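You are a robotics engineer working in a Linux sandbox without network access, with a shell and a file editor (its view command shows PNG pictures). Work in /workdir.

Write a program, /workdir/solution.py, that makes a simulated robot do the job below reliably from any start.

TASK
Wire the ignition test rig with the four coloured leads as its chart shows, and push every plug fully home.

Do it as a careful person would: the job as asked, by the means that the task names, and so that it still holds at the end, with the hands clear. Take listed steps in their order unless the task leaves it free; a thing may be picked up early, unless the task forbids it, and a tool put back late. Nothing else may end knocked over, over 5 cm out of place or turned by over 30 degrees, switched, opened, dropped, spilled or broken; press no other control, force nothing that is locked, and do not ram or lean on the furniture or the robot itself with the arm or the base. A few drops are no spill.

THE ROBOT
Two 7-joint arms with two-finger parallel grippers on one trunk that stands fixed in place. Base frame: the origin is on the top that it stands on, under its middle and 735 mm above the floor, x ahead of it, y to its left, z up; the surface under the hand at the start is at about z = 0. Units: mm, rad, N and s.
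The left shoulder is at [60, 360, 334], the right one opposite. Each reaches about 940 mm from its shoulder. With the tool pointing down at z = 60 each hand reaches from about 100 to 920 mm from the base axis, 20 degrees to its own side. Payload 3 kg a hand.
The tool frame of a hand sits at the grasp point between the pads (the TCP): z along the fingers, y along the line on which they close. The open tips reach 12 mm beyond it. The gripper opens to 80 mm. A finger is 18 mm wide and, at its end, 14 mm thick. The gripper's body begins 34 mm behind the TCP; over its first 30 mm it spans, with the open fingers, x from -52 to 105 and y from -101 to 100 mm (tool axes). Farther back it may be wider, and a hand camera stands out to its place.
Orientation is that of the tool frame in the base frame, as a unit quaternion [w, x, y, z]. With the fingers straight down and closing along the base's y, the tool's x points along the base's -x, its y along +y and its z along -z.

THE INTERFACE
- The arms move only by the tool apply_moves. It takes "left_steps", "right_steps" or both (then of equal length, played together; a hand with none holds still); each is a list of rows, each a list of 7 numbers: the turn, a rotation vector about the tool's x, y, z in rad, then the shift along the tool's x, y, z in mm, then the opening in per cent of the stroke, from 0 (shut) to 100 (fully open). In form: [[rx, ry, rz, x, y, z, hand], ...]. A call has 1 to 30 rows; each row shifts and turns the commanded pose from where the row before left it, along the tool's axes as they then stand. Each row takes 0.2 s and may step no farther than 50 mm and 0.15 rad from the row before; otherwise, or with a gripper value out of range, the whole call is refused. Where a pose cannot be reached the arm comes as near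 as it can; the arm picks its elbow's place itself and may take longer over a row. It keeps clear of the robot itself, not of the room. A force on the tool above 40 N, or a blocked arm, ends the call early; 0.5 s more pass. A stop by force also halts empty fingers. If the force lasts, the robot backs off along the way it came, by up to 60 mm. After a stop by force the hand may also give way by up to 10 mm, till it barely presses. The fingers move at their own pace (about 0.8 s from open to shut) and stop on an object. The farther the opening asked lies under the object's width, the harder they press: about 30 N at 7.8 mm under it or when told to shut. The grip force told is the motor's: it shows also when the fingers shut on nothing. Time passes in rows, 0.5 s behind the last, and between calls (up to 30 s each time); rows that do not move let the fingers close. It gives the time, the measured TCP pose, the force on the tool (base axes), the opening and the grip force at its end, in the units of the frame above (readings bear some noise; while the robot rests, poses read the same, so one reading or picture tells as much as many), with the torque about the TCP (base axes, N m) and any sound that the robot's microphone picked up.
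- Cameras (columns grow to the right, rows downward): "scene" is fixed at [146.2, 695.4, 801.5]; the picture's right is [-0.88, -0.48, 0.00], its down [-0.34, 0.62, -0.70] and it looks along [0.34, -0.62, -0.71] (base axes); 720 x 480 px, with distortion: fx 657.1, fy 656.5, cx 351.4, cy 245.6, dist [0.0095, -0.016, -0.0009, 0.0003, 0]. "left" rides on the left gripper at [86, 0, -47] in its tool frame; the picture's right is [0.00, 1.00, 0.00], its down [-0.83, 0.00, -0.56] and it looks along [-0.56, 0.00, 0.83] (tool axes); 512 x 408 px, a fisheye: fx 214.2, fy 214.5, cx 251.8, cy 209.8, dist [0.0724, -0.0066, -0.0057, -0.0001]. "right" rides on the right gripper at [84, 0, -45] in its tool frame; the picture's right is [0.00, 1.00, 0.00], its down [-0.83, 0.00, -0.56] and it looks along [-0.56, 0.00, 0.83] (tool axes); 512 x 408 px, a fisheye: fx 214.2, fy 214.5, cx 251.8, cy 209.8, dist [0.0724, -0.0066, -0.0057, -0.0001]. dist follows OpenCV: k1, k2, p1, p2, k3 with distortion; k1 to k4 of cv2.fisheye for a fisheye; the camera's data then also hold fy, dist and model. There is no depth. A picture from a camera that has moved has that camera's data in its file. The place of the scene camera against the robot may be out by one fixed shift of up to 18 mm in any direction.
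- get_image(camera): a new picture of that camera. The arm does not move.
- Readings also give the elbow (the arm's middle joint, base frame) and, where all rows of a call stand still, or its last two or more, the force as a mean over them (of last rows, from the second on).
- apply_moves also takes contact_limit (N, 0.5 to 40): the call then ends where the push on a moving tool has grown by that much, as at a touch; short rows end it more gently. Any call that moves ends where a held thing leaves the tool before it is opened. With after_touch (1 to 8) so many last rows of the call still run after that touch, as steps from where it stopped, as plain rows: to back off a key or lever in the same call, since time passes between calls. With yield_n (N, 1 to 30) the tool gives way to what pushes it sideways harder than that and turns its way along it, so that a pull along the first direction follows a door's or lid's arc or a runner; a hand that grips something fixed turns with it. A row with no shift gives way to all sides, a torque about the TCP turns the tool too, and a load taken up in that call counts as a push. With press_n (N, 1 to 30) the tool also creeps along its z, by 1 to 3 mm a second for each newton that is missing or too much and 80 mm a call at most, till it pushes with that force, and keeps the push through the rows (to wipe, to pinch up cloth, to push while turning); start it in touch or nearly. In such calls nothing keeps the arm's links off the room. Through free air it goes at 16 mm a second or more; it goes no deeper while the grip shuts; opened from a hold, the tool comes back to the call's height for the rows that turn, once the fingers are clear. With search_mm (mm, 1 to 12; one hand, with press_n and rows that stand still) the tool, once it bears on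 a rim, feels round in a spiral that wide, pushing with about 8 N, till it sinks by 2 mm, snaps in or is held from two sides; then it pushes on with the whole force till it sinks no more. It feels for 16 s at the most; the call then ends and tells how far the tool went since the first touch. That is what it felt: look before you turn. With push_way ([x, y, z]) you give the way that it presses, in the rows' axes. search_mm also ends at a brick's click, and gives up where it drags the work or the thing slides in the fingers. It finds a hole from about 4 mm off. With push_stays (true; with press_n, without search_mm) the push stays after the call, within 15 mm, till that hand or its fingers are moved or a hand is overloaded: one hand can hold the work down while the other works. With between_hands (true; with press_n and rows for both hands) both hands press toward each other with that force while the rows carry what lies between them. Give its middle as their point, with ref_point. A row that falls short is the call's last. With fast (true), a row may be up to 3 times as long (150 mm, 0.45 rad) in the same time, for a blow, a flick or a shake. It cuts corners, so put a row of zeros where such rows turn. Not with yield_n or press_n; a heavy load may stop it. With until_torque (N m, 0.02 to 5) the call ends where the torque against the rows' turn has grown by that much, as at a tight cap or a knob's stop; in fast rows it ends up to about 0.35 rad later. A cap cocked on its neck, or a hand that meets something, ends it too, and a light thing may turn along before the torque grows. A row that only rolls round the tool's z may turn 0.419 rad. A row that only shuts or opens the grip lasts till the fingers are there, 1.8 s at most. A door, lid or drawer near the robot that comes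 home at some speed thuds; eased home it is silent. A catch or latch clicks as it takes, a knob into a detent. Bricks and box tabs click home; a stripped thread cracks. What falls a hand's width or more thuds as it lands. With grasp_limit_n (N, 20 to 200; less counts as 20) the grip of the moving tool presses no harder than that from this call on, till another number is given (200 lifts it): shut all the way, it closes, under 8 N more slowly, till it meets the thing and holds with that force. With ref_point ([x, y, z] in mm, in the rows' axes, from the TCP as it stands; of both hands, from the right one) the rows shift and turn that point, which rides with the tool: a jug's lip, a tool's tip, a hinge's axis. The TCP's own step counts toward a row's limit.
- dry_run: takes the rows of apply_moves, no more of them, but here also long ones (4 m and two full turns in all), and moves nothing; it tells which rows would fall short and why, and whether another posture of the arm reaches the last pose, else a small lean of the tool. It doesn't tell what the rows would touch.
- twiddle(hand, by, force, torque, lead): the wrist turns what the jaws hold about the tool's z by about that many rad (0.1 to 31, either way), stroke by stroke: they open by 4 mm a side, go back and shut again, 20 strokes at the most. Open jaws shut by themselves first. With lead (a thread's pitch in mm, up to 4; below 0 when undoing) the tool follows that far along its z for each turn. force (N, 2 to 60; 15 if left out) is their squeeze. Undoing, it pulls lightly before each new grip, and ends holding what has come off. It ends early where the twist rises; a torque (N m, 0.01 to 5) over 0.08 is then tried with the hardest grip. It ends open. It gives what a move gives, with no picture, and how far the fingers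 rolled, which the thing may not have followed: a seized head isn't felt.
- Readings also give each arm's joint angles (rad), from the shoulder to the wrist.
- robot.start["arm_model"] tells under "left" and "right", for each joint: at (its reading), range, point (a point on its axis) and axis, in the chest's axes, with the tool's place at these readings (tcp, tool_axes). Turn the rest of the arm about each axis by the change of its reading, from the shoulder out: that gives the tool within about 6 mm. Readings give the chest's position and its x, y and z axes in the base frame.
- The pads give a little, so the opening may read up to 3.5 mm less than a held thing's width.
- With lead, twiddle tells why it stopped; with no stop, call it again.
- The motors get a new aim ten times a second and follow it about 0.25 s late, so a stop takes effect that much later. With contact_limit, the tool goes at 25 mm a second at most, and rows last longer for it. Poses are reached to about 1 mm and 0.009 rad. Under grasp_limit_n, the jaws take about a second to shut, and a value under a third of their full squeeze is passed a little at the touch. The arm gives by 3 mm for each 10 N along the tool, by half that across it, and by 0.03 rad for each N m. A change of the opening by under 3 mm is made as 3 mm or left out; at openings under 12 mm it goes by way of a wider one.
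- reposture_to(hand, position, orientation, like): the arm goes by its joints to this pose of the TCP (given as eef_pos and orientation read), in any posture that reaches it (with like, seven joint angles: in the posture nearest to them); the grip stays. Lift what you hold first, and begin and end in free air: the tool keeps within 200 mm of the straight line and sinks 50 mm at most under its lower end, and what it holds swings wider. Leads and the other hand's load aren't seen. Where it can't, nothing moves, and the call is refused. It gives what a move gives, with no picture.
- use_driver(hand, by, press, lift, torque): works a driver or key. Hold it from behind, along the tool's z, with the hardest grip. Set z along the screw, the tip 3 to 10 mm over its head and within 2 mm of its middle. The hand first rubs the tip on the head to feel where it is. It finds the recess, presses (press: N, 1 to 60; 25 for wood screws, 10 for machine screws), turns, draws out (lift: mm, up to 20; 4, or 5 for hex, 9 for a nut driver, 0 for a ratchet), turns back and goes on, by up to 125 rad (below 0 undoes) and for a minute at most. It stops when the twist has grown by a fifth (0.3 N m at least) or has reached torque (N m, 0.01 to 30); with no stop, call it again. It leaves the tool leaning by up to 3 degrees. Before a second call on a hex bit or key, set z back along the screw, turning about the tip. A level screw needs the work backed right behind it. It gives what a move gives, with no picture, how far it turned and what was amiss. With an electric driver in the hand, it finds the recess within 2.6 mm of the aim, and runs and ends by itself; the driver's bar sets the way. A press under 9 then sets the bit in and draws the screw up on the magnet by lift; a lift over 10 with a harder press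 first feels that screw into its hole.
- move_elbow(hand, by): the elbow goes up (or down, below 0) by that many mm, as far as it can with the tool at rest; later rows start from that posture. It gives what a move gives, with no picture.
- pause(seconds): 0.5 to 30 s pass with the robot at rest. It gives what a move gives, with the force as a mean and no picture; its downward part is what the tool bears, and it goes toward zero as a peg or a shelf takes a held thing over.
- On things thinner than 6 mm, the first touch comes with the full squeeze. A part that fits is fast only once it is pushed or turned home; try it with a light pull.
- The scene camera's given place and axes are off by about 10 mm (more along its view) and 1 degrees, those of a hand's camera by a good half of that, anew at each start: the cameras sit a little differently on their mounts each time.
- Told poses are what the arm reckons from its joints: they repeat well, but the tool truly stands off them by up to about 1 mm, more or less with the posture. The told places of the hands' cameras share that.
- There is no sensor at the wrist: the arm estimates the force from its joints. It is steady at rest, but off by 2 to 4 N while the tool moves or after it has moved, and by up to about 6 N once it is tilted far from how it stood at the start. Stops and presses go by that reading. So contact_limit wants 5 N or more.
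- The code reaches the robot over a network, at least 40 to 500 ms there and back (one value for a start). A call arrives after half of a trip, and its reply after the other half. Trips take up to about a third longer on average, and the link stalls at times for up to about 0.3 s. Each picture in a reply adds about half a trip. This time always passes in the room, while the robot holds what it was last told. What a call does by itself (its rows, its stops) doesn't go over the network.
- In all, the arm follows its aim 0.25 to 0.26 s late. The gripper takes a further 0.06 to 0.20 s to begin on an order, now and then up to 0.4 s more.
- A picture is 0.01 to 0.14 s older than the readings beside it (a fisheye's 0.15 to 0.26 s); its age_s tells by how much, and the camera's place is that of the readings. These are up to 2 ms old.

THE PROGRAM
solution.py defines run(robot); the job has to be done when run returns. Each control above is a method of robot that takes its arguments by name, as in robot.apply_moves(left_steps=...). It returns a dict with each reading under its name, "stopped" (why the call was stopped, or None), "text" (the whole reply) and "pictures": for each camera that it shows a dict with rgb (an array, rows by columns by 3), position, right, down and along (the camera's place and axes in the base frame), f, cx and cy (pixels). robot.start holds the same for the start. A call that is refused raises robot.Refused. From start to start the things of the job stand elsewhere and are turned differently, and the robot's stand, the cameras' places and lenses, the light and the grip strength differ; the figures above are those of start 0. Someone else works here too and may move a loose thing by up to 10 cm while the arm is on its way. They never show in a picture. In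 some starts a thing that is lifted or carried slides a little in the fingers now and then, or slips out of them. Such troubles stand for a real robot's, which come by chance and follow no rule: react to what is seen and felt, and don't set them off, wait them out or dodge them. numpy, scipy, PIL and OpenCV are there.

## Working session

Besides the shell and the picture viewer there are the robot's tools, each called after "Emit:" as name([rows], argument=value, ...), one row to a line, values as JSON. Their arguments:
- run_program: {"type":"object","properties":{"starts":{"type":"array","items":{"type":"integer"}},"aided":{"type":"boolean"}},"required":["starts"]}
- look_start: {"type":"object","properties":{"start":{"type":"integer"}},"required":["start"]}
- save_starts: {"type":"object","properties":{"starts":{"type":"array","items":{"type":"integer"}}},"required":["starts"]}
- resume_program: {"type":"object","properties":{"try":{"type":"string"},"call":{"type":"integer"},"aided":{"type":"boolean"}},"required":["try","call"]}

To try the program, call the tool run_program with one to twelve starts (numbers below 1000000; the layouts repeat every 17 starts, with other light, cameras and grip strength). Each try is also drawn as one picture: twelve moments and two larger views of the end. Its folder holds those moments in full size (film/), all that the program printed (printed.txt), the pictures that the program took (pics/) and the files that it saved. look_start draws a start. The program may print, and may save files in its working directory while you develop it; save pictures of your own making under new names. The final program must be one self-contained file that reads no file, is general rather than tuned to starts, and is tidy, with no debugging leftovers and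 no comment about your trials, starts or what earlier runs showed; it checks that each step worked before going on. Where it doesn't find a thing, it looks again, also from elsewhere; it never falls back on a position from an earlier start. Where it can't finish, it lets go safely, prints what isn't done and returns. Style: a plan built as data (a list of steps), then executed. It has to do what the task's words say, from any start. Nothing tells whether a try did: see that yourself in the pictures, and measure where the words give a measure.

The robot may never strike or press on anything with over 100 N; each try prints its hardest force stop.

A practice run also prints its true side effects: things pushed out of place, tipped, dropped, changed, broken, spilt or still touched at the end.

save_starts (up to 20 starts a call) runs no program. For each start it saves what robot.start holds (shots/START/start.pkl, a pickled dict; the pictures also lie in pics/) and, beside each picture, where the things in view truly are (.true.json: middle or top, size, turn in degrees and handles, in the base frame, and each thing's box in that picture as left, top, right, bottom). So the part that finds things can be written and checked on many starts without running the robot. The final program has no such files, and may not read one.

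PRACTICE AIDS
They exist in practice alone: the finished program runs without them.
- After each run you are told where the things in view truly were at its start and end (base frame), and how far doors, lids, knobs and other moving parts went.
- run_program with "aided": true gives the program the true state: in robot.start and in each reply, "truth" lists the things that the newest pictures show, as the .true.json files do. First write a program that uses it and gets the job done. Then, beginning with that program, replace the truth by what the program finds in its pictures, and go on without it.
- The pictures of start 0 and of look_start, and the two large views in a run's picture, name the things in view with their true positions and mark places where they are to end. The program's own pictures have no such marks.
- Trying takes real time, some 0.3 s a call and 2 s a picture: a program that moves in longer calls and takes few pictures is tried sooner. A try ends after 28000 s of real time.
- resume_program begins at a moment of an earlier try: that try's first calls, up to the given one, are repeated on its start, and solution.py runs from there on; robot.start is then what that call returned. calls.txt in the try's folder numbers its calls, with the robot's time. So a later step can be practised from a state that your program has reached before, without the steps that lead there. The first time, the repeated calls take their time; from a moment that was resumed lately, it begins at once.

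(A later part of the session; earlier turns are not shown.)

```bash
cd /workdir && ls -la . src dev runs 2>/dev/null | head -100 && cat dev/build.sh && wc -l src/*.py
```

```text
.:
total 88
drwxr-xr-x  8 agent agent  4096 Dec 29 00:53 .
drwxr-xr-x 22 root  root   4096 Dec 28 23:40 ..
drwxr-xr-x  2 agent agent  4096 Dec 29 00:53 dev
drwxr-xr-x  2 agent agent  4096 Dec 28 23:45 pics
drwxr-xr-x 25 agent agent  4096 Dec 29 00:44 runs
drwxr-xr-x 19 agent agent  4096 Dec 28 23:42 shots
-rw-r--r--  1 agent agent 55855 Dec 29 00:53 solution.py
drwxr-xr-x  2 agent agent  4096 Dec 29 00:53 src
drwxr-xr-x  3 agent agent  4096 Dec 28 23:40 start0

dev:
total 96
drwxr-xr-x 2 agent agent 4096 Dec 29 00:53 .
drwxr-xr-x 8 agent agent 4096 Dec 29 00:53 ..
-rw-r--r-- 1 agent agent  581 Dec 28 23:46 ba0.py
-rw-r--r-- 1 agent agent 2024 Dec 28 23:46 ba1.py
-rw-r--r-- 1 agent agent 2448 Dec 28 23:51 base.py
-rwxr-xr-x 1 agent agent  188 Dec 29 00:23 build.sh
-rw-r--r-- 1 agent agent 3624 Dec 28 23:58 cal.pkl
-rw-r--r-- 1 agent agent 1518 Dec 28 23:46 geo.py
-rw-r--r-- 1 agent agent 2269 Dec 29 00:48 lib.py
-rw-r--r-- 1 agent agent  687 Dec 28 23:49 mont.py
-rw-r--r-- 1 agent agent  422 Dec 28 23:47 s0.pkl
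-rw-r--r-- 1 agent agent  532 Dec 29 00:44 seat.py
-rw-r--r-- 1 agent agent 1389 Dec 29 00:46 show.py
-rw-r--r-- 1 agent agent  779 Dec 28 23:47 t1.py
-rw-r--r-- 1 agent agent 1077 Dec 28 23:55 t2.py
-rw-r--r-- 1 agent agent 1169 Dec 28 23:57 t3.py
-rw-r--r-- 1 agent agent  491 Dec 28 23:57 t4.py
-rw-r--r-- 1 agent agent 1205 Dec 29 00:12 t5.py
-rw-r--r-- 1 agent agent  887 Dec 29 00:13 t6.py
-rw-r--r-- 1 agent agent 1222 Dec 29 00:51 t7.py
-rw-r--r-- 1 agent agent  665 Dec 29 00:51 t8.py
-rw-r--r-- 1 agent agent 1638 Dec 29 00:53 t9.py
-rw-r--r-- 1 agent agent 3312 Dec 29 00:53 wrap.py
-rw-r--r-- 1 agent agent  842 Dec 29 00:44 x1.py

runs:
total 100
drwxr-xr-x 25 agent agent 4096 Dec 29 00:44 .
drwxr-xr-x  8 agent agent 4096 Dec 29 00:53 ..
drwxr-xr-x  4 agent agent 4096 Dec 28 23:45 002_start0
drwxr-xr-x  4 agent agent 4096 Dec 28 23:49 003_start0
drwxr-xr-x  4 agent agent 4096 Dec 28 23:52 004_start1
drwxr-xr-x  4 agent agent 4096 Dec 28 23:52 004_start11
drwxr-xr-x  4 agent agent 4096 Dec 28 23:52 004_start12
drwxr-xr-x  4 agent agent 4096 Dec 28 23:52 004_start14
drwxr-xr-x  4 agent agent 4096 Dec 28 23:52 004_start15
drwxr-xr-x  4 agent agent 4096 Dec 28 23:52 004_start2
drwxr-xr-x  4 agent agent 4096 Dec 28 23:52 004_start27
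drwxr-xr-x  4 agent agent 4096 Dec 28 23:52 004_start3
drwxr-xr-x  4 agent agent 4096 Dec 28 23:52 004_start4
drwxr-xr-x  4 agent agent 4096 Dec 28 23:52 004_start5
drwxr-xr-x  4 agent agent 4096 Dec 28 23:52 004_start6
drwxr-xr-x  4 agent agent 4096 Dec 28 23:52 004_start8
drwxr-xr-x  4 agent agent 4096 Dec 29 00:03 005_start0
drwxr-xr-x  4 agent agent 4096 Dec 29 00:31 006_start0
drwxr-xr-x  4 agent agent 4096 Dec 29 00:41 007_start1
drwxr-xr-x  4 agent agent 4096 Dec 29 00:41 007_start11
drwxr-xr-x  4 agent agent 4096 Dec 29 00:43 007_start2
drwxr-xr-x  4 agent agent 4096 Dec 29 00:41 007_start3
drwxr-xr-x  4 agent agent 4096 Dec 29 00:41 007_start4
drwxr-xr-x  4 agent agent 4096 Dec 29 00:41 007_start6
drwxr-xr-x  3 agent agent 4096 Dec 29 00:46 008_start4

src:
total 76
drwxr-xr-x 2 agent agent  4096 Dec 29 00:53 .
drwxr-xr-x 8 agent agent  4096 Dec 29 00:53 ..
-rw-r--r-- 1 agent agent  2529 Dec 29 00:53 a_head.py
-rw-r--r-- 1 agent agent  2798 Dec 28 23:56 b_view.py
-rw-r--r-- 1 agent agent  5920 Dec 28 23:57 c_rig.py
-rw-r--r-- 1 agent agent 10050 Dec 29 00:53 d_plugs.py
-rw-r--r-- 1 agent agent  4156 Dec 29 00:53 e_arm.py
-rw-r--r-- 1 agent agent  6219 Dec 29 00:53 f_order.py
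-rw-r--r-- 1 agent agent 20279 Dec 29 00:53 g_job.py
-rw-r--r-- 1 agent agent   592 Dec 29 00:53 h_run.py
#!/bin/bash
cd /workdir
cat src/[a-y]_*.py > solution.py
[ "$1" = final ] || cat dev/wrap.py $1 >> solution.py
python3 -m py_compile solution.py && rm -rf __pycache__ && wc -l solution.py
   77 src/a_head.py
   61 src/b_view.py
  127 src/c_rig.py
  199 src/d_plugs.py
   87 src/e_arm.py
  115 src/f_order.py
  396 src/g_job.py
   17 src/h_run.py
 1079 total
```

```bash
cd /workdir && cat src/a_head.py src/b_view.py src/c_rig.py
```

```text
"""Wire the ignition test rig as its chart shows and push every plug home.

Lengths are in mm, angles in rad, forces in N; places are in the robot's base frame.
"""
import heapq
import re
from collections import Counter
from dataclasses import dataclass
from functools import lru_cache
from itertools import product

import cv2
import numpy as np
from scipy.optimize import least_squares
from scipy.spatial.transform import Rotation

UP = np.array([0.0, 0.0, 1.0])
COLOURS = ("yellow", "red", "blue", "green")

# The rig's own measures, taken from the middle of its row of sockets, left to right.
SOCKET_NAMES = ("AC", "LIGHT", "CHARGE", "PULSE", "POWER", "TRIG", "OUT", "IN")
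SOCKET_SIDE = np.array([230.0, 137.0, 95.0, 53.0, -43.0, -85.0, -127.0, -230.0])
SOCKET_HEIGHT = 30.0
RING_RADII = (3.4, 7.2)
LABELS = ((230.0, 23.5), (95.0, 65.0), (-85.0, 65.0), (-230.0, 23.5))  # middle, half length
LABEL_DEPTH = (3.5, 24.5)
BLOCK_HEIGHT = 44.0
BOARD_HALF_WIDTH = 280.0
CHART_DEPTH, CHART_HEIGHT = 270.0, 203.0  # the row of terminals on the chart

# A plug along its axis, from the middle of its body toward the pin: (from, to, radius, radius).
PLUG_RADIUS = 6.0
BODY = (-14.0, 14.0, PLUG_RADIUS, PLUG_RADIUS)
SLEEVE = (-23.0, -14.0, 3.0, 4.2)
CORD_END = (-33.0, -23.0, 3.0, 2.2)
PIN_TIP = 29.0
CORD_LENGTH = 288.0

STROKE, FINGER_WIDTH, FINGER_THICKNESS = 80.0, 18.0, 14.0
FINGER_ROOM, CORD_ROOM = 22.0, 16.0  # the openings with which the fingers come down round a plug and a cord
GRASP_ALONG = -1.5


def heading(yaw):
    return np.array([np.cos(yaw), np.sin(yaw), 0.0])


def leftward(yaw):
    return np.array([-np.sin(yaw), np.cos(yaw), 0.0])


def level(point, height):
    return np.array([point[0], point[1], height])


def wrap(angle):
    return (angle + np.pi) % (2 * np.pi) - np.pi


def facing(yaw, pitch=0.0):
    """Tool axes with the fingers down and the camera looking toward yaw; pitch tips them forward."""
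    return Rotation.from_euler("ZY", [yaw, -pitch]).as_matrix() @ np.diag([-1.0, 1.0, -1.0])


def peak(scores):
    """Column and row of a map's maximum, between pixels, and its value; None if it is on the rim."""
    row, col = np.unravel_index(np.argmax(scores), scores.shape)
    if not (0 < row < scores.shape[0] - 1 and 0 < col < scores.shape[1] - 1):
        return None

    def vertex(a, b, c):
        return 0.5 * (a - c) / min(a - 2 * b + c, -1e-9)

    return (col + vertex(*scores[row, col - 1:col + 2]), row + vertex(*scores[row - 1:row + 2, col]),
            float(scores[row, col]))


# ---------------------------------------------------------------- cameras

class View:
    """A picture of a hand's fisheye; mount is the camera's shift and turn from its told place."""

    def __init__(self, picture, mount=np.zeros(6)):
        self.rgb = np.asarray(picture["rgb"], np.float32)
        self.focal = np.array([picture["f"], picture["fy"]])
        self.centre = np.array([picture["cx"], picture["cy"]])
        self.dist = np.asarray(picture["dist"], float)
        u, _, vt = np.linalg.svd(np.column_stack([picture[k] for k in ("right", "down", "along")]))
        self.told = np.asarray(picture["position"], float), u @ vt
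        self.remount(mount)

    def remount(self, mount):
        position, axes = self.told
        self.position = position + axes @ mount[:3]
        self.axes = axes @ Rotation.from_rotvec(mount[3:6]).as_matrix()
        return self

    def _stretch(self, angle):
        return 1 + np.polyval([*self.dist[::-1], 0.0], angle ** 2)

    def project(self, points):
        local = (np.asarray(points, float) - self.position) @ self.axes
        radius = np.hypot(local[..., 0], local[..., 1]) + 1e-9
        angle = np.minimum(np.arctan2(radius, local[..., 2]), 1.5)
        return local[..., :2] * (angle * self._stretch(angle) / radius)[..., None] * self.focal + self.centre

    def rays(self, pixels):
        flat = (np.asarray(pixels, float) - self.centre) / self.focal
        radius = np.linalg.norm(flat, axis=-1) + 1e-9
        angle = radius
        for _ in range(8):
            angle = radius / self._stretch(angle)
        local = np.concatenate([flat * (np.sin(angle) / radius)[..., None], np.cos(angle)[..., None]], -1)
        return local @ self.axes.T

    def meet(self, pixel, point, normal):
        """Where a pixel's ray meets a plane."""
        ray = self.rays(pixel)
        return self.position + ray * ((point - self.position) @ normal) / (ray @ normal)

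    def shows(self, pixels):
        """Whether pixels lie inside the picture and the lens's circle."""
        height, width = self.rgb.shape[:2]
        inside = np.all((pixels >= 1) & (pixels <= [width - 2, height - 2]), axis=-1)
        return inside & (np.linalg.norm(pixels - self.centre, axis=-1) < 0.47 * width)

    def sample(self, pixels, image=None):
        pixels = pixels.astype(np.float32)
        return cv2.remap(self.rgb if image is None else image, pixels[..., 0], pixels[..., 1], cv2.INTER_LINEAR)


def grid(middle, across, down, half_width, half_height, step):
    """Points of a flat raster round middle, as rows by columns by 3."""
    cols = np.arange(-half_width, half_width + step / 2, step)
    rows = np.arange(-half_height, half_height + step / 2, step)
    return middle + cols[None, :, None] * across + rows[:, None, None] * down


# ---------------------------------------------------------------- the rig and its chart

@dataclass
class Rig:
    """The middle of the row of sockets, and the way that a plug is pushed in."""
    x: float
    y: float
    yaw: float

    @property
    def inward(self):
        return heading(self.yaw)

    @property
    def left(self):
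        return leftward(self.yaw)

    def at(self, depth, side, height):
        return np.array([self.x, self.y, height]) + depth * self.inward + side * self.left

    def socket(self, index):
        return self.at(0.0, SOCKET_SIDE[index], SOCKET_HEIGHT)

    def local(self, points):
        """Depth behind the sockets' face and distance to the left."""
        offset = np.asarray(points) - [self.x, self.y, 0.0]
        return offset @ self.inward, offset @ self.left


def find_rig(view):
    """The rig, by the row of white labels on its terminal blocks; None if it doesn't show."""
    step = 2.0
    depth, side = np.meshgrid(np.arange(-8, 36 + 1, step), np.arange(-262, 262 + 1, step), indexing="ij")
    on_label = np.any([np.abs(side - middle) <= half for middle, half in LABELS], axis=0)
    pattern = (on_label & (depth >= LABEL_DEPTH[0]) & (depth <= LABEL_DEPTH[1])).astype(np.float32)
    pattern = cv2.GaussianBlur(pattern, (0, 0), 1.0)
    middle = view.position * [1, 1, 0] + [160.0, 0.0, BLOCK_HEIGHT]
    whiteness = view.rgb.min(axis=2)
    best, best_score = None, 0.6
    for yaw in np.radians(np.arange(-25, 25.1, 0.5)):
        points = grid(middle, leftward(yaw), heading(yaw), 520, 200, step)
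        found = peak(cv2.matchTemplate(view.sample(view.project(points), whiteness), pattern, cv2.TM_CCOEFF_NORMED))
        if found and found[2] > best_score:
            origin = (points[0, 0] + (found[0] * step - side[0, 0]) * leftward(yaw)
                      + (found[1] * step - depth[0, 0]) * heading(yaw))
            best, best_score = Rig(origin[0], origin[1], yaw), found[2]
    return best


def ring_scores(view, points, step):
    """How well a socket's brass ring fits round each point of a raster, without its 10 mm margin."""
    rgb = view.sample(view.project(points))
    brass = (rgb[..., 0] + rgb[..., 1] - 2 * rgb[..., 2]) / (rgb.sum(axis=2) + 0.3 * rgb.mean() + 5)
    radius = np.linalg.norm(grid(np.zeros(2), *np.eye(2), 10.0, 10.0, step), axis=2)
    ring = ((radius > RING_RADII[0]) & (radius < RING_RADII[1])).astype(np.float32)
    return cv2.matchTemplate(cv2.GaussianBlur(brass, (0, 0), 0.4 / step), cv2.GaussianBlur(ring, (0, 0), 0.9 / step),
                             cv2.TM_CCOEFF_NORMED)


def find_row(view, rig):
    """The shift that lays the whole row of sockets onto the rings in a view."""
    step, reach = 1.0, 28
    span = int(SOCKET_SIDE.max())
    best, best_score = np.zeros(3), 0.0
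    for depth in np.arange(-28.0, 28.1, 2.0):
        points = grid(rig.at(depth, 0.0, SOCKET_HEIGHT), rig.left, UP, span + reach + 10, reach + 10, step)
        scores = np.clip(ring_scores(view, points, step), 0, 1) ** 3
        found = peak(sum(scores[:, span + int(side):span + int(side) + 2 * reach + 1] for side in SOCKET_SIDE))
        if found and found[2] > best_score:
            best, best_score = depth * rig.inward + (found[0] - reach) * rig.left + (found[1] - reach) * UP, found[2]
    return best


def find_ring(view, rig, expected, reach=4.0):
    """The pixel of a socket's middle within reach of where it is expected, or None."""
    step = 0.25
    if not view.shows(view.project(grid(expected, rig.left, UP, 8.0, 8.0, 8.0))).all():
        return None
    found = peak(ring_scores(view, grid(expected, rig.left, UP, 10 + reach, 10 + reach, step), step))
    if found is None or found[2] < 0.78:
        return None
    return view.project(expected + (found[0] * step - reach) * rig.left + (found[1] * step - reach) * UP)


def calibrate(views, rig):
    """Fit the camera's mount and the rig's place to the rings in several views: (mount, rig) or None."""
    seen = []
    for view in views:
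        shift = find_row(view, rig)
        rings = {index: find_ring(view, rig, rig.socket(index) + shift) for index in range(len(SOCKET_SIDE))}
        rings = {index: pixel for index, pixel in rings.items() if pixel is not None}
        if len(rings) >= 2:
            seen.append((view, rings))
    if len(seen) < 4:
        return None
    spread = np.array([4.0, 4.0, 10.0, 0.007, 0.007, 0.007])

    def misfit(values):
        trial = Rig(*values[6:])
        errors = [view.remount(values[:6]).project([trial.socket(index) for index in rings]) - list(rings.values())
                  for view, rings in seen]
        return np.concatenate([np.concatenate(errors).ravel(), 0.6 * values[:6] / spread])

    fit = least_squares(misfit, [0, 0, 0, 0, 0, 0, rig.x, rig.y, rig.yaw], loss="soft_l1", f_scale=0.6,
                        x_scale=[*spread, 4.0, 4.0, 0.007])
    if np.median(np.abs(fit.fun[:-6])) > 0.7:
        return None
    return fit.x[:6], Rig(*fit.x[6:])


def read_chart(view, rig):
    """The colours of the chart's terminals from left to right; None unless each colour shows twice."""
    step = 1.0
    points = grid(rig.at(CHART_DEPTH, 0.0, CHART_HEIGHT), -rig.left, -UP, 200, 30, step)
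    rgb = view.sample(view.project(points))
    paper = np.percentile(rgb.reshape(-1, 3), 70, axis=0)
    rgb = cv2.GaussianBlur(rgb / paper, (0, 0), 2.5)
    tint = np.ptp(rgb, axis=2)
    strength = tint.max(axis=0)
    colours = []
    for col in np.flatnonzero((strength == cv2.dilate(strength[None], np.ones((1, 31)))[0]) & (strength > 0.15)):
        red, green, blue = rgb[np.argmax(tint[:, col]), col]
        hue = np.degrees(np.arctan2(np.sqrt(3) * (green - blue), 2 * red - green - blue))
        colours.append(min(zip(COLOURS, (50, 0, -140, 135)), key=lambda c: abs((hue - c[1] + 180) % 360 - 180))[0])
    return colours if sorted(colours) == sorted(COLOURS * 2) else None
```

```bash
cd /workdir && cat src/d_plugs.py src/e_arm.py src/f_order.py
```

```text
# ---------------------------------------------------------------- leads and plugs

# The leads' colours as multiples of the table top's red, green and blue.
TINTS = {"yellow": (3.0, 2.1, 0.42), "red": (2.55, 0.6, 0.48), "blue": (0.75, 1.03, 1.82), "green": (0.7, 1.6, 0.72)}
CHROMA = np.array([[2, -1, -1], [0, np.sqrt(3), -np.sqrt(3)]], np.float32).T / np.float32(np.sqrt(6))


@dataclass
class Plug:
    """The middle of a plug's body and the way that its pin points; pitch lifts the pin."""
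    colour: str
    centre: np.ndarray
    yaw: float
    pitch: float = 0.0

    @property
    def axis(self):
        return heading(self.yaw) * np.cos(self.pitch) + UP * np.sin(self.pitch)

    def at(self, along):
        return self.centre + along * self.axis


def table_colour(view, rig):
    pixels = view.project(grid(rig.at(-140.0, 0.0, 0.0), rig.left, rig.inward, 300, 120, 6.0))
    return np.median(view.sample(pixels)[view.shows(pixels)], axis=0)


def colour_amount(rgb, table, colour):
    """How much of a lead's colour each pixel holds: about 1 on the lit lead, 0 on anything else."""
    chroma = (rgb / table).astype(np.float32) @ CHROMA
    own = np.array(TINTS[colour], np.float32) @ CHROMA
    along = chroma @ own / (own @ own)
    aside = np.abs(chroma @ np.array([-own[1], own[0]])) / (own @ own)
    slack = 0.22 if colour in ("yellow", "red") else 0.45
    return np.maximum(along - 3 * np.maximum(aside - slack * np.maximum(along, 0) - 0.02, 0), 0)


def outline(view, plug, part, grow=0.0):
    """Corners of the convex outline of one part of a plug in a view."""
    start, end, start_radius, end_radius = part
    side = leftward(plug.yaw)
    turn = np.linspace(0, 2 * np.pi, 36, endpoint=False)[:, None]
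    circle = np.cos(turn) * side + np.sin(turn) * np.cross(plug.axis, side)
    pixels = view.project(np.concatenate([plug.at(start - grow) + (start_radius + grow) * circle,
                                          plug.at(end + grow) + (end_radius + grow) * circle]))
    return pixels[cv2.convexHull(pixels.astype(np.float32), returnPoints=False).ravel()]


def outside(corners, pixels):
    """How far pixels lie outside a convex outline (below 0 inside), and the outward normals there."""
    edges = np.roll(corners, -1, axis=0) - corners
    normals = edges[:, ::-1] * [1, -1] / (np.linalg.norm(edges, axis=1, keepdims=True) + 1e-12)
    distances = pixels @ normals.T - np.sum(corners * normals, axis=1)
    return distances.max(axis=1), normals[distances.argmax(axis=1)]


def moved(plug, change):
    """A plug shifted ahead, to the left and up, then turned and pitched."""
    centre = plug.centre + change[0] * heading(plug.yaw) + change[1] * leftward(plug.yaw) + change[2] * UP
    return Plug(plug.colour, centre, plug.yaw + change[3], plug.pitch + change[4])


def rim(view, plug, held):
    """Pixels along the visible rim of a plug's body and sleeve: (part, pixels, outward normals) for each."""
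    shapes = {part: outline(view, plug, part) for part in (BODY, SLEEVE, CORD_END)}
    flanks = [outline(view, moved(plug, [0, side, 0, 0, 0]), (-9.0, 14.0, 1.5, 1.5)) for side in (-6.0, 6.0)]
    for part in (BODY, SLEEVE):
        corners = np.concatenate([shapes[part], shapes[part][:1]])
        path = np.concatenate([[0], np.cumsum(np.linalg.norm(np.diff(corners, axis=0), axis=1))])
        pixels = np.column_stack([np.interp(np.arange(0, path[-1], 1.0), path, values) for values in corners.T])
        covers = [shape for other, shape in shapes.items() if other != part] + (flanks if held else [])
        pixels = pixels[np.all([outside(shape, pixels)[0] > 1.0 for shape in covers], axis=0)]
        yield part, pixels, outside(shapes[part], pixels)[1]


def fit_plug(view, amount, start, spread, held=False):
    """Fit a plug to the edges of its colour. spread is how far each figure of moved() may be off.

    Returns the plug and the share of its rim that lies on an edge.
    """
    spread = np.asarray(spread, float)
    change, share = np.zeros(5), 0.0
    for reach in (5.0, 4.0, 3.0, 2.0, 2.0):
        offsets = np.arange(-reach - 1, reach + 1.01, 0.25)
        edges = []
        for part, pixels, normals in rim(view, moved(start, change), held):
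            if len(pixels) == 0:
                continue
            profiles = view.sample(pixels[:, None] + offsets[:, None] * normals[:, None], amount)
            fall = profiles[:, :-8] - profiles[:, 8:]
            height = fall.max(axis=1)
            crest = np.maximum(fall - 0.7 * height[:, None], 0) + 1e-9
            edges.append((part, pixels + (crest @ offsets[4:-4] / crest.sum(axis=1))[:, None] * normals,
                          np.sqrt(np.clip((height - 0.06) / 0.3, 0, 1))))
        if not edges:
            return start, 0.0

        def gaps(trial):
            return np.concatenate([outside(outline(view, moved(start, trial), part), pixels)[0] for part, pixels, _ in edges])

        weights = np.concatenate([weight for _, _, weight in edges])
        change = least_squares(lambda trial: np.concatenate([weights * gaps(trial), 1.5 * trial / spread]), change,
                               loss="soft_l1", f_scale=0.5, x_scale=spread, max_nfev=12, ftol=1e-4).x
        share = np.mean((weights > 0.3) & (np.abs(gaps(change)) < 1.0))
    return moved(start, change), share


class TableMap:
    """The table top round a point as seen in one view: a map for each lead's colour, a millimetre to the cell."""

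    def __init__(self, view, rig, table, middle, half_depth, half_width, wired):
        self.points = grid(np.array([*middle[:2], PLUG_RADIUS]), *np.eye(3)[:2], half_depth, half_width, 1.0)
        pixels = view.project(self.points)
        hidden = np.zeros(view.rgb.shape[:2], np.float32)
        for plug in wired:
            cv2.fillConvexPoly(hidden, outline(view, plug, BODY, 2.0).round().astype(np.int32), 1.0)
        depth, side = rig.local(self.points)
        self.seen = view.shows(pixels)
        on_table = self.seen & ((depth < -3) | (np.abs(side) > BOARD_HALF_WIDTH + 3)) & (view.sample(pixels, hidden) < 0.5)
        rgb = cv2.GaussianBlur(view.sample(pixels), (0, 0), 0.7)
        self.amount = {colour: np.clip((colour_amount(rgb, table, colour) - 0.2) / 0.4, 0, 1).astype(np.float32) * on_table
                       for colour in COLOURS}

    def read(self, image, points):
        cells = (points - self.points[0, 0]).astype(np.float32)
        return cv2.remap(image.astype(np.float32), cells[..., 0], cells[..., 1], cv2.INTER_LINEAR)

    @staticmethod
    def _pattern(yaw):
        """Weights that add up to 1 on a plug that points toward yaw."""
        offsets = grid(np.zeros(3), *np.eye(3)[:2], 30, 30, 1.0)
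        along, aside = offsets @ heading(yaw), np.abs(offsets @ leftward(yaw))

        def box(start, end, inner, outer):
            inside = np.clip(np.minimum(along - start, end - along) + 0.5, 0, 1) * np.clip(outer - aside + 0.5, 0, 1)
            inside = inside * np.clip(aside - inner + 0.5, 0, 1) if inner else inside
            return inside / inside.sum()

        return (0.35 * box(-14, 14, 0, 3) + 0.45 * box(-14, 14, 3, 6) + 0.2 * box(-24, -14, 0, 3)
                - 0.4 * box(-14, 14, 7, 12) - 0.2 * box(15, 23, 0, 6) - 0.1 * box(-23, -16, 5, 8)).astype(np.float32)

    def others(self, colour):
        """Where the leads of the other colours show."""
        return np.max([amount for other, amount in self.amount.items() if other != colour], axis=0)

    def plugs(self, colour):
        """What looks like a plug of one colour here, also under another lead's cord, as (score, plug)."""
        own, covered = self.amount[colour], self.others(colour)
        thick = cv2.blur(own, (9, 9))
        found = []
        for _ in range(8):
            row, col = np.unravel_index(np.argmax(thick), thick.shape)
            if thick[row, col] < 0.5:
                break
            cv2.circle(thick, (int(col), int(row)), 9, 0.0, -1)
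            points = grid(self.points[row, col], *np.eye(3)[:2], 48, 48, 1.0)
            found.append(self._match(colour, points, self.read(own, points), self.read(covered, points)))
        return distinct([(score, plug) for score, plug in found if score > 0.58])

    def _match(self, colour, points, own, covered):
        def scores(yaw):
            pattern = self._pattern(yaw)
            return (cv2.matchTemplate(own, pattern, cv2.TM_CCORR)
                    + 0.5 * cv2.matchTemplate(covered, np.maximum(pattern, 0), cv2.TM_CCORR))

        def best(yaws):
            peaks = [(peak(scores(yaw)), yaw) for yaw in yaws]
            return max(((found[2], found[0], found[1], yaw) for found, yaw in peaks if found), default=(0, 0, 0, 0))

        coarse = best(np.radians(np.arange(0, 360, 10)))[3]
        score, col, row, yaw = best(coarse + np.radians(np.arange(-8, 8.1, 1)))
        return score, Plug(colour, points[30, 30] + [col, row, 0], wrap(yaw))

    def cord(self, plug):
        """Places along a plug's cord, each turned toward the plug."""
        amount = cv2.GaussianBlur(self.amount[plug.colour], (0, 0), 1.5)
        places = [Plug(plug.colour, plug.at(SLEEVE[0] - 2), plug.yaw)]
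        turns = np.radians(np.arange(-24, 25, 3))
        for _ in range(28):
            last = places[-1]
            ways = np.array([heading(last.yaw + turn) for turn in turns])
            scores = self.read(amount, last.centre - ways[:, None] * np.arange(2, 17, 2)[:, None]).mean(axis=1)
            if scores.max() < 0.2:
                break
            best = np.argmax(scores - 0.2 * np.abs(turns))
            places.append(Plug(plug.colour, last.centre - 4 * ways[best], last.yaw + turns[best]))
        return places


def distinct(found):
    """Of several (score, plug), the best for each place, the clearest first."""
    kept = []
    for score, plug in sorted(found, key=lambda item: -item[0]):
        if all(np.linalg.norm(plug.centre - other.at(along)) > 9 for _, other in kept for along in range(-28, 15, 4)):
            kept.append((score, plug))
    return kept


# ---------------------------------------------------------------- the arms

SNAG_FORCE = 14.0


class Trouble(Exception):
    """Something didn't come off, or isn't where it should be."""


class Arm:
    """One arm with its camera. It keeps the commanded pose, from which the rows of a move are reckoned."""

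    def __init__(self, robot, side):
        self.robot, self.side = robot, side
        self.sign = 1 if side == "left" else -1
        self.shoulder = np.add(robot.start["arm_model"][side]["point"][1], robot.start["chest position"])
        self.opening, self.snapped = STROKE, False
        self.mount, self.rig, self.table = np.zeros(6), None, None
        self._read(robot.start)
        self.aim = self.position, self.axes

    def _read(self, reply):
        w, x, y, z = reply[f"{self.side}_orientation"]
        self.axes = Rotation.from_quat([x, y, z, w]).as_matrix()
        self.position = np.array(reply[f"{self.side}_eef_pos"], float)
        self.force = np.array(reply[f"{self.side}_contact_force"], float)
        self.joints = np.array(reply[f"{self.side}_joint angles"], float)
        self.width = reply[f"{self.side}_grip_width"]
        self.snapped |= re.search(r"heard:.*snap", reply["text"]) is not None

    def _play(self, motions, **options):
        """Play rows of turn and shift; returns why they were stopped, or None."""
        rows = [[*map(float, motion), 100.0 * self.opening / STROKE] for motion in motions]
        for first in range(0, len(rows), 30):
            reply = self.robot.apply_moves(**{f"{self.side}_steps": rows[first:first + 30]}, **options)
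            self._read(reply)
            if reply["stopped"] or "press_n" in options:
                self.aim = self.position, self.axes
                return reply["stopped"]
        return None

    def push(self, position, axes=None, step=40.0, **options):
        """Go straight toward a pose, whatever is met on the way; returns why the move was stopped, or None."""
        start, start_axes = self.aim
        axes = start_axes if axes is None else axes
        turn = Rotation.from_matrix(start_axes.T @ axes).as_rotvec()
        count = int(np.ceil(max(1.0, np.linalg.norm(position - start) / step, np.linalg.norm(turn) / 0.13)))
        motions = [[*turn / count, *(position - start) @ start_axes @ Rotation.from_rotvec(turn * row / count).as_matrix() / count]
                   for row in range(count)]
        self.aim = position, axes
        return self._play(motions + [np.zeros(6)] * 2, **options)

    def move(self, position, axes=None, step=40.0, within=2.5, **options):
        """Go straight to a pose through free air, and once more if the hand comes to rest beside it."""
        axes = self.aim[1] if axes is None else axes
        for _ in range(2):
            stopped = self.push(position, axes, step, **options)
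            miss = np.linalg.norm(self.position - position)
            twisted = Rotation.from_matrix(axes.T @ self.axes).magnitude() > 0.04
            if stopped:
                raise Trouble(f"the {self.side} hand was {stopped}")
            if miss < within and not twisted:
                return
            self.aim = self.position, self.axes if twisted else axes
        if miss > 4.0 or twisted:
            raise Trouble(f"the {self.side} hand can't reach {position.round()}")

    def rise(self, height):
        """Go straight up, unless the hand is that high already, and stop if a cord has caught on it."""
        if self.position[2] < height - 3:
            self.move(level(self.aim[0], height), step=10.0, contact_limit=SNAG_FORCE)

    def grip(self, opening):
        self.opening = opening
        self._play([np.zeros(6)] * 3)

    def feel_in(self, way, force, search):
        """Press along a way and feel round in a spiral till what is held sinks in."""
        self._play([np.zeros(6)] * 5, press_n=force, push_way=list(map(float, way @ self.aim[1])), search_mm=search)

    def reach(self, point):
        return np.linalg.norm((point - self.shoulder)[:2])

    def look(self):
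        return View(self.robot.get_image(camera=self.side)["pictures"][self.side], self.mount)


# ---------------------------------------------------------------- the order of the moves

LYING, WIRED = 0, 1  # a plug's state in a plan; higher numbers stand for the spots where it may be set aside
ASIDE_DEPTH = -60.0
ASIDE_COST = 0.4
SPLAY = 0.008  # rad by which a loose plug swings out for each mm that the lead's other plug is drawn away from it


def seated(rig, colour, socket):
    """A plug that is home in a socket."""
    return Plug(colour, rig.socket(socket) - BODY[1] * rig.inward, rig.yaw)


def plug_points(plug):
    return np.array([plug.at(along) + aside * leftward(plug.yaw) for along in (-12, -4, 4, 12) for aside in (-4, 4)]
                    + [plug.at(along) for along in (-20, 20, 28)])


def cord_points(left, right):
    """The cord from a lead's left plug to its right one, bent as little as its length allows."""
    start, end = left.at(SLEEVE[0]), right.at(SLEEVE[0])
    share = (np.arange(48) + 0.5) / 48
    even = left.yaw + np.pi + share * (np.pi + wrap(right.yaw - left.yaw))
    waves = np.sin(np.pi * share[:, None] * np.arange(1, 6)) / np.arange(1, 6)
    bends = np.zeros(5)
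    for _ in range(12):
        links = np.array([np.cos(even + waves @ bends), np.sin(even + waves @ bends)]) * CORD_LENGTH / len(share)
        slope = np.array([-links[1], links[0]]) @ waves
        wanted = (end - start)[:2] - links.sum(axis=1) + slope @ bends
        bends += 0.6 * (slope.T @ np.linalg.solve(slope @ slope.T + 20 * np.eye(2), wanted) - bends)
    heights = np.interp(share, [0.05, 0.45, 0.55, 0.95], [start[2], 2.0, 2.0, end[2]])
    return np.column_stack([start[:2] + np.cumsum(links.T, axis=0), heights])


def room_beside(place, points, half_span):
    """How far points keep from fingers of that half span that come down on a place; below 0 they are in the way."""
    offsets = points - place.centre
    return np.maximum(np.abs(offsets @ heading(place.yaw) - GRASP_ALONG) - FINGER_WIDTH / 2 - 2,
                      np.abs(offsets @ leftward(place.yaw)) - half_span).min(initial=50.0)


def room_over(plug, points):
    """How far points keep from lying across a plug's body and pin."""
    offsets = points - plug.centre
    along = offsets @ heading(plug.yaw)
    return np.max([BODY[0] - 2 - along, along - PIN_TIP, np.abs(offsets @ leftward(plug.yaw)) - 7], axis=0).min(initial=50.0)


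def plug_room(plug, points):
    """How far points keep from getting between the fingers, or hooking the pin, when a plug is taken."""
    return min(room_over(plug, points), room_beside(plug, points, (FINGER_ROOM + FINGER_THICKNESS) / 2))


def hindrance(plug, points):
    """The cost of taking or laying down a plug among these points; the fingers are thicker higher up."""
    room = min(room_over(plug, points), room_beside(plug, points, FINGER_ROOM / 2 + FINGER_THICKNESS + 0.3 * points[:, 2]))
    return np.logaddexp(0.0, -room / 4.0)


def plan_moves(rig, chart, lying, wired, aside_costs):
    """The moves that wire the loose plugs while no cord comes to lie on a plug that still waits.

    lying gives for each socket its loose plug. A move is (socket, spot to set its plug aside on, or None to wire it).
    """
    leads = [ends for ends in (tuple(s for s, own in enumerate(chart) if own == colour) for colour in COLOURS)
             if all(end in lying or end in wired for end in ends)]
    lead_of = {end: ends for ends in leads for end in ends}
    places = {socket: [lying.get(socket), seated(rig, chart[socket], socket)]
              + [Plug(chart[socket], rig.at(ASIDE_DEPTH, SOCKET_SIDE[socket] + shift, PLUG_RADIUS), rig.yaw)
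                 for shift in range(-56, 57, 14)] for socket in lead_of}
    first = tuple(LYING if socket in lying and socket in lead_of else WIRED for socket in range(len(chart)))

    def spacing(ends, states):
        return (places[ends[0]][states[0]].centre - places[ends[1]][states[1]].centre) @ rig.left

    @lru_cache(maxsize=None)
    def shape(ends, states):
        """A lead's two plugs, all points along it, and the cost of its being crossed over or drawn out."""
        swing = np.clip(SPLAY * (spacing(ends, states) - spacing(ends, [first[end] for end in ends])), -0.4, 1.2)
        plugs = [moved(places[end][state], [0, 0, 0, sign * swing * (state == LYING), 0])
                 for end, state, sign in zip(ends, states, (1, -1))]
        strain = (np.logaddexp(0.0, (35 - spacing(ends, states)) / 8.0)
                  + (max(0.0, np.linalg.norm(plugs[0].centre - plugs[1].centre) - 150) / 90) ** 2)
        return plugs, np.vstack([cord_points(*plugs), *map(plug_points, plugs)]), strain

    @lru_cache(maxsize=None)
    def hindered(socket, own_states, ends, states):
        plugs, end = shape(lead_of[socket], own_states)[0], lead_of[socket].index(socket)
        return hindrance(plugs[end], plug_points(plugs[1 - end]) if socket in ends else shape(ends, states)[1])

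    def handling(socket, state):
        own_states = tuple(state[end] for end in lead_of[socket])
        return sum(hindered(socket, own_states, ends, (state[ends[0]], state[ends[1]])) for ends in leads)

    queue, done = [(0.0, 0.0, first, ())], set()
    while True:
        _, cost, state, moves = heapq.heappop(queue)
        loose = [socket for socket, own in enumerate(state) if own != WIRED]
        if not loose:
            return [(socket, None if to == WIRED else places[socket][to]) for socket, to in moves]
        if state in done:
            continue
        done.add(state)
        may_set_aside = len(done) < 12000
        for rank, socket in enumerate(loose):
            taken = cost + handling(socket, state) + 0.002 * rank
            for to in range(WIRED, len(places[socket]) if state[socket] == LYING and may_set_aside else WIRED + 1):
                after = (*state[:socket], to, *state[socket + 1:])
                states = tuple(after[end] for end in lead_of[socket])
                total = taken + shape(lead_of[socket], states)[2]
                if to != WIRED:
                    total += handling(socket, after) + aside_costs[socket] + 0.1 * (WIRED not in states)
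                heapq.heappush(queue, (total + 0.02 * (len(loose) - (to == WIRED)), total, after, (*moves, (socket, to))))
```

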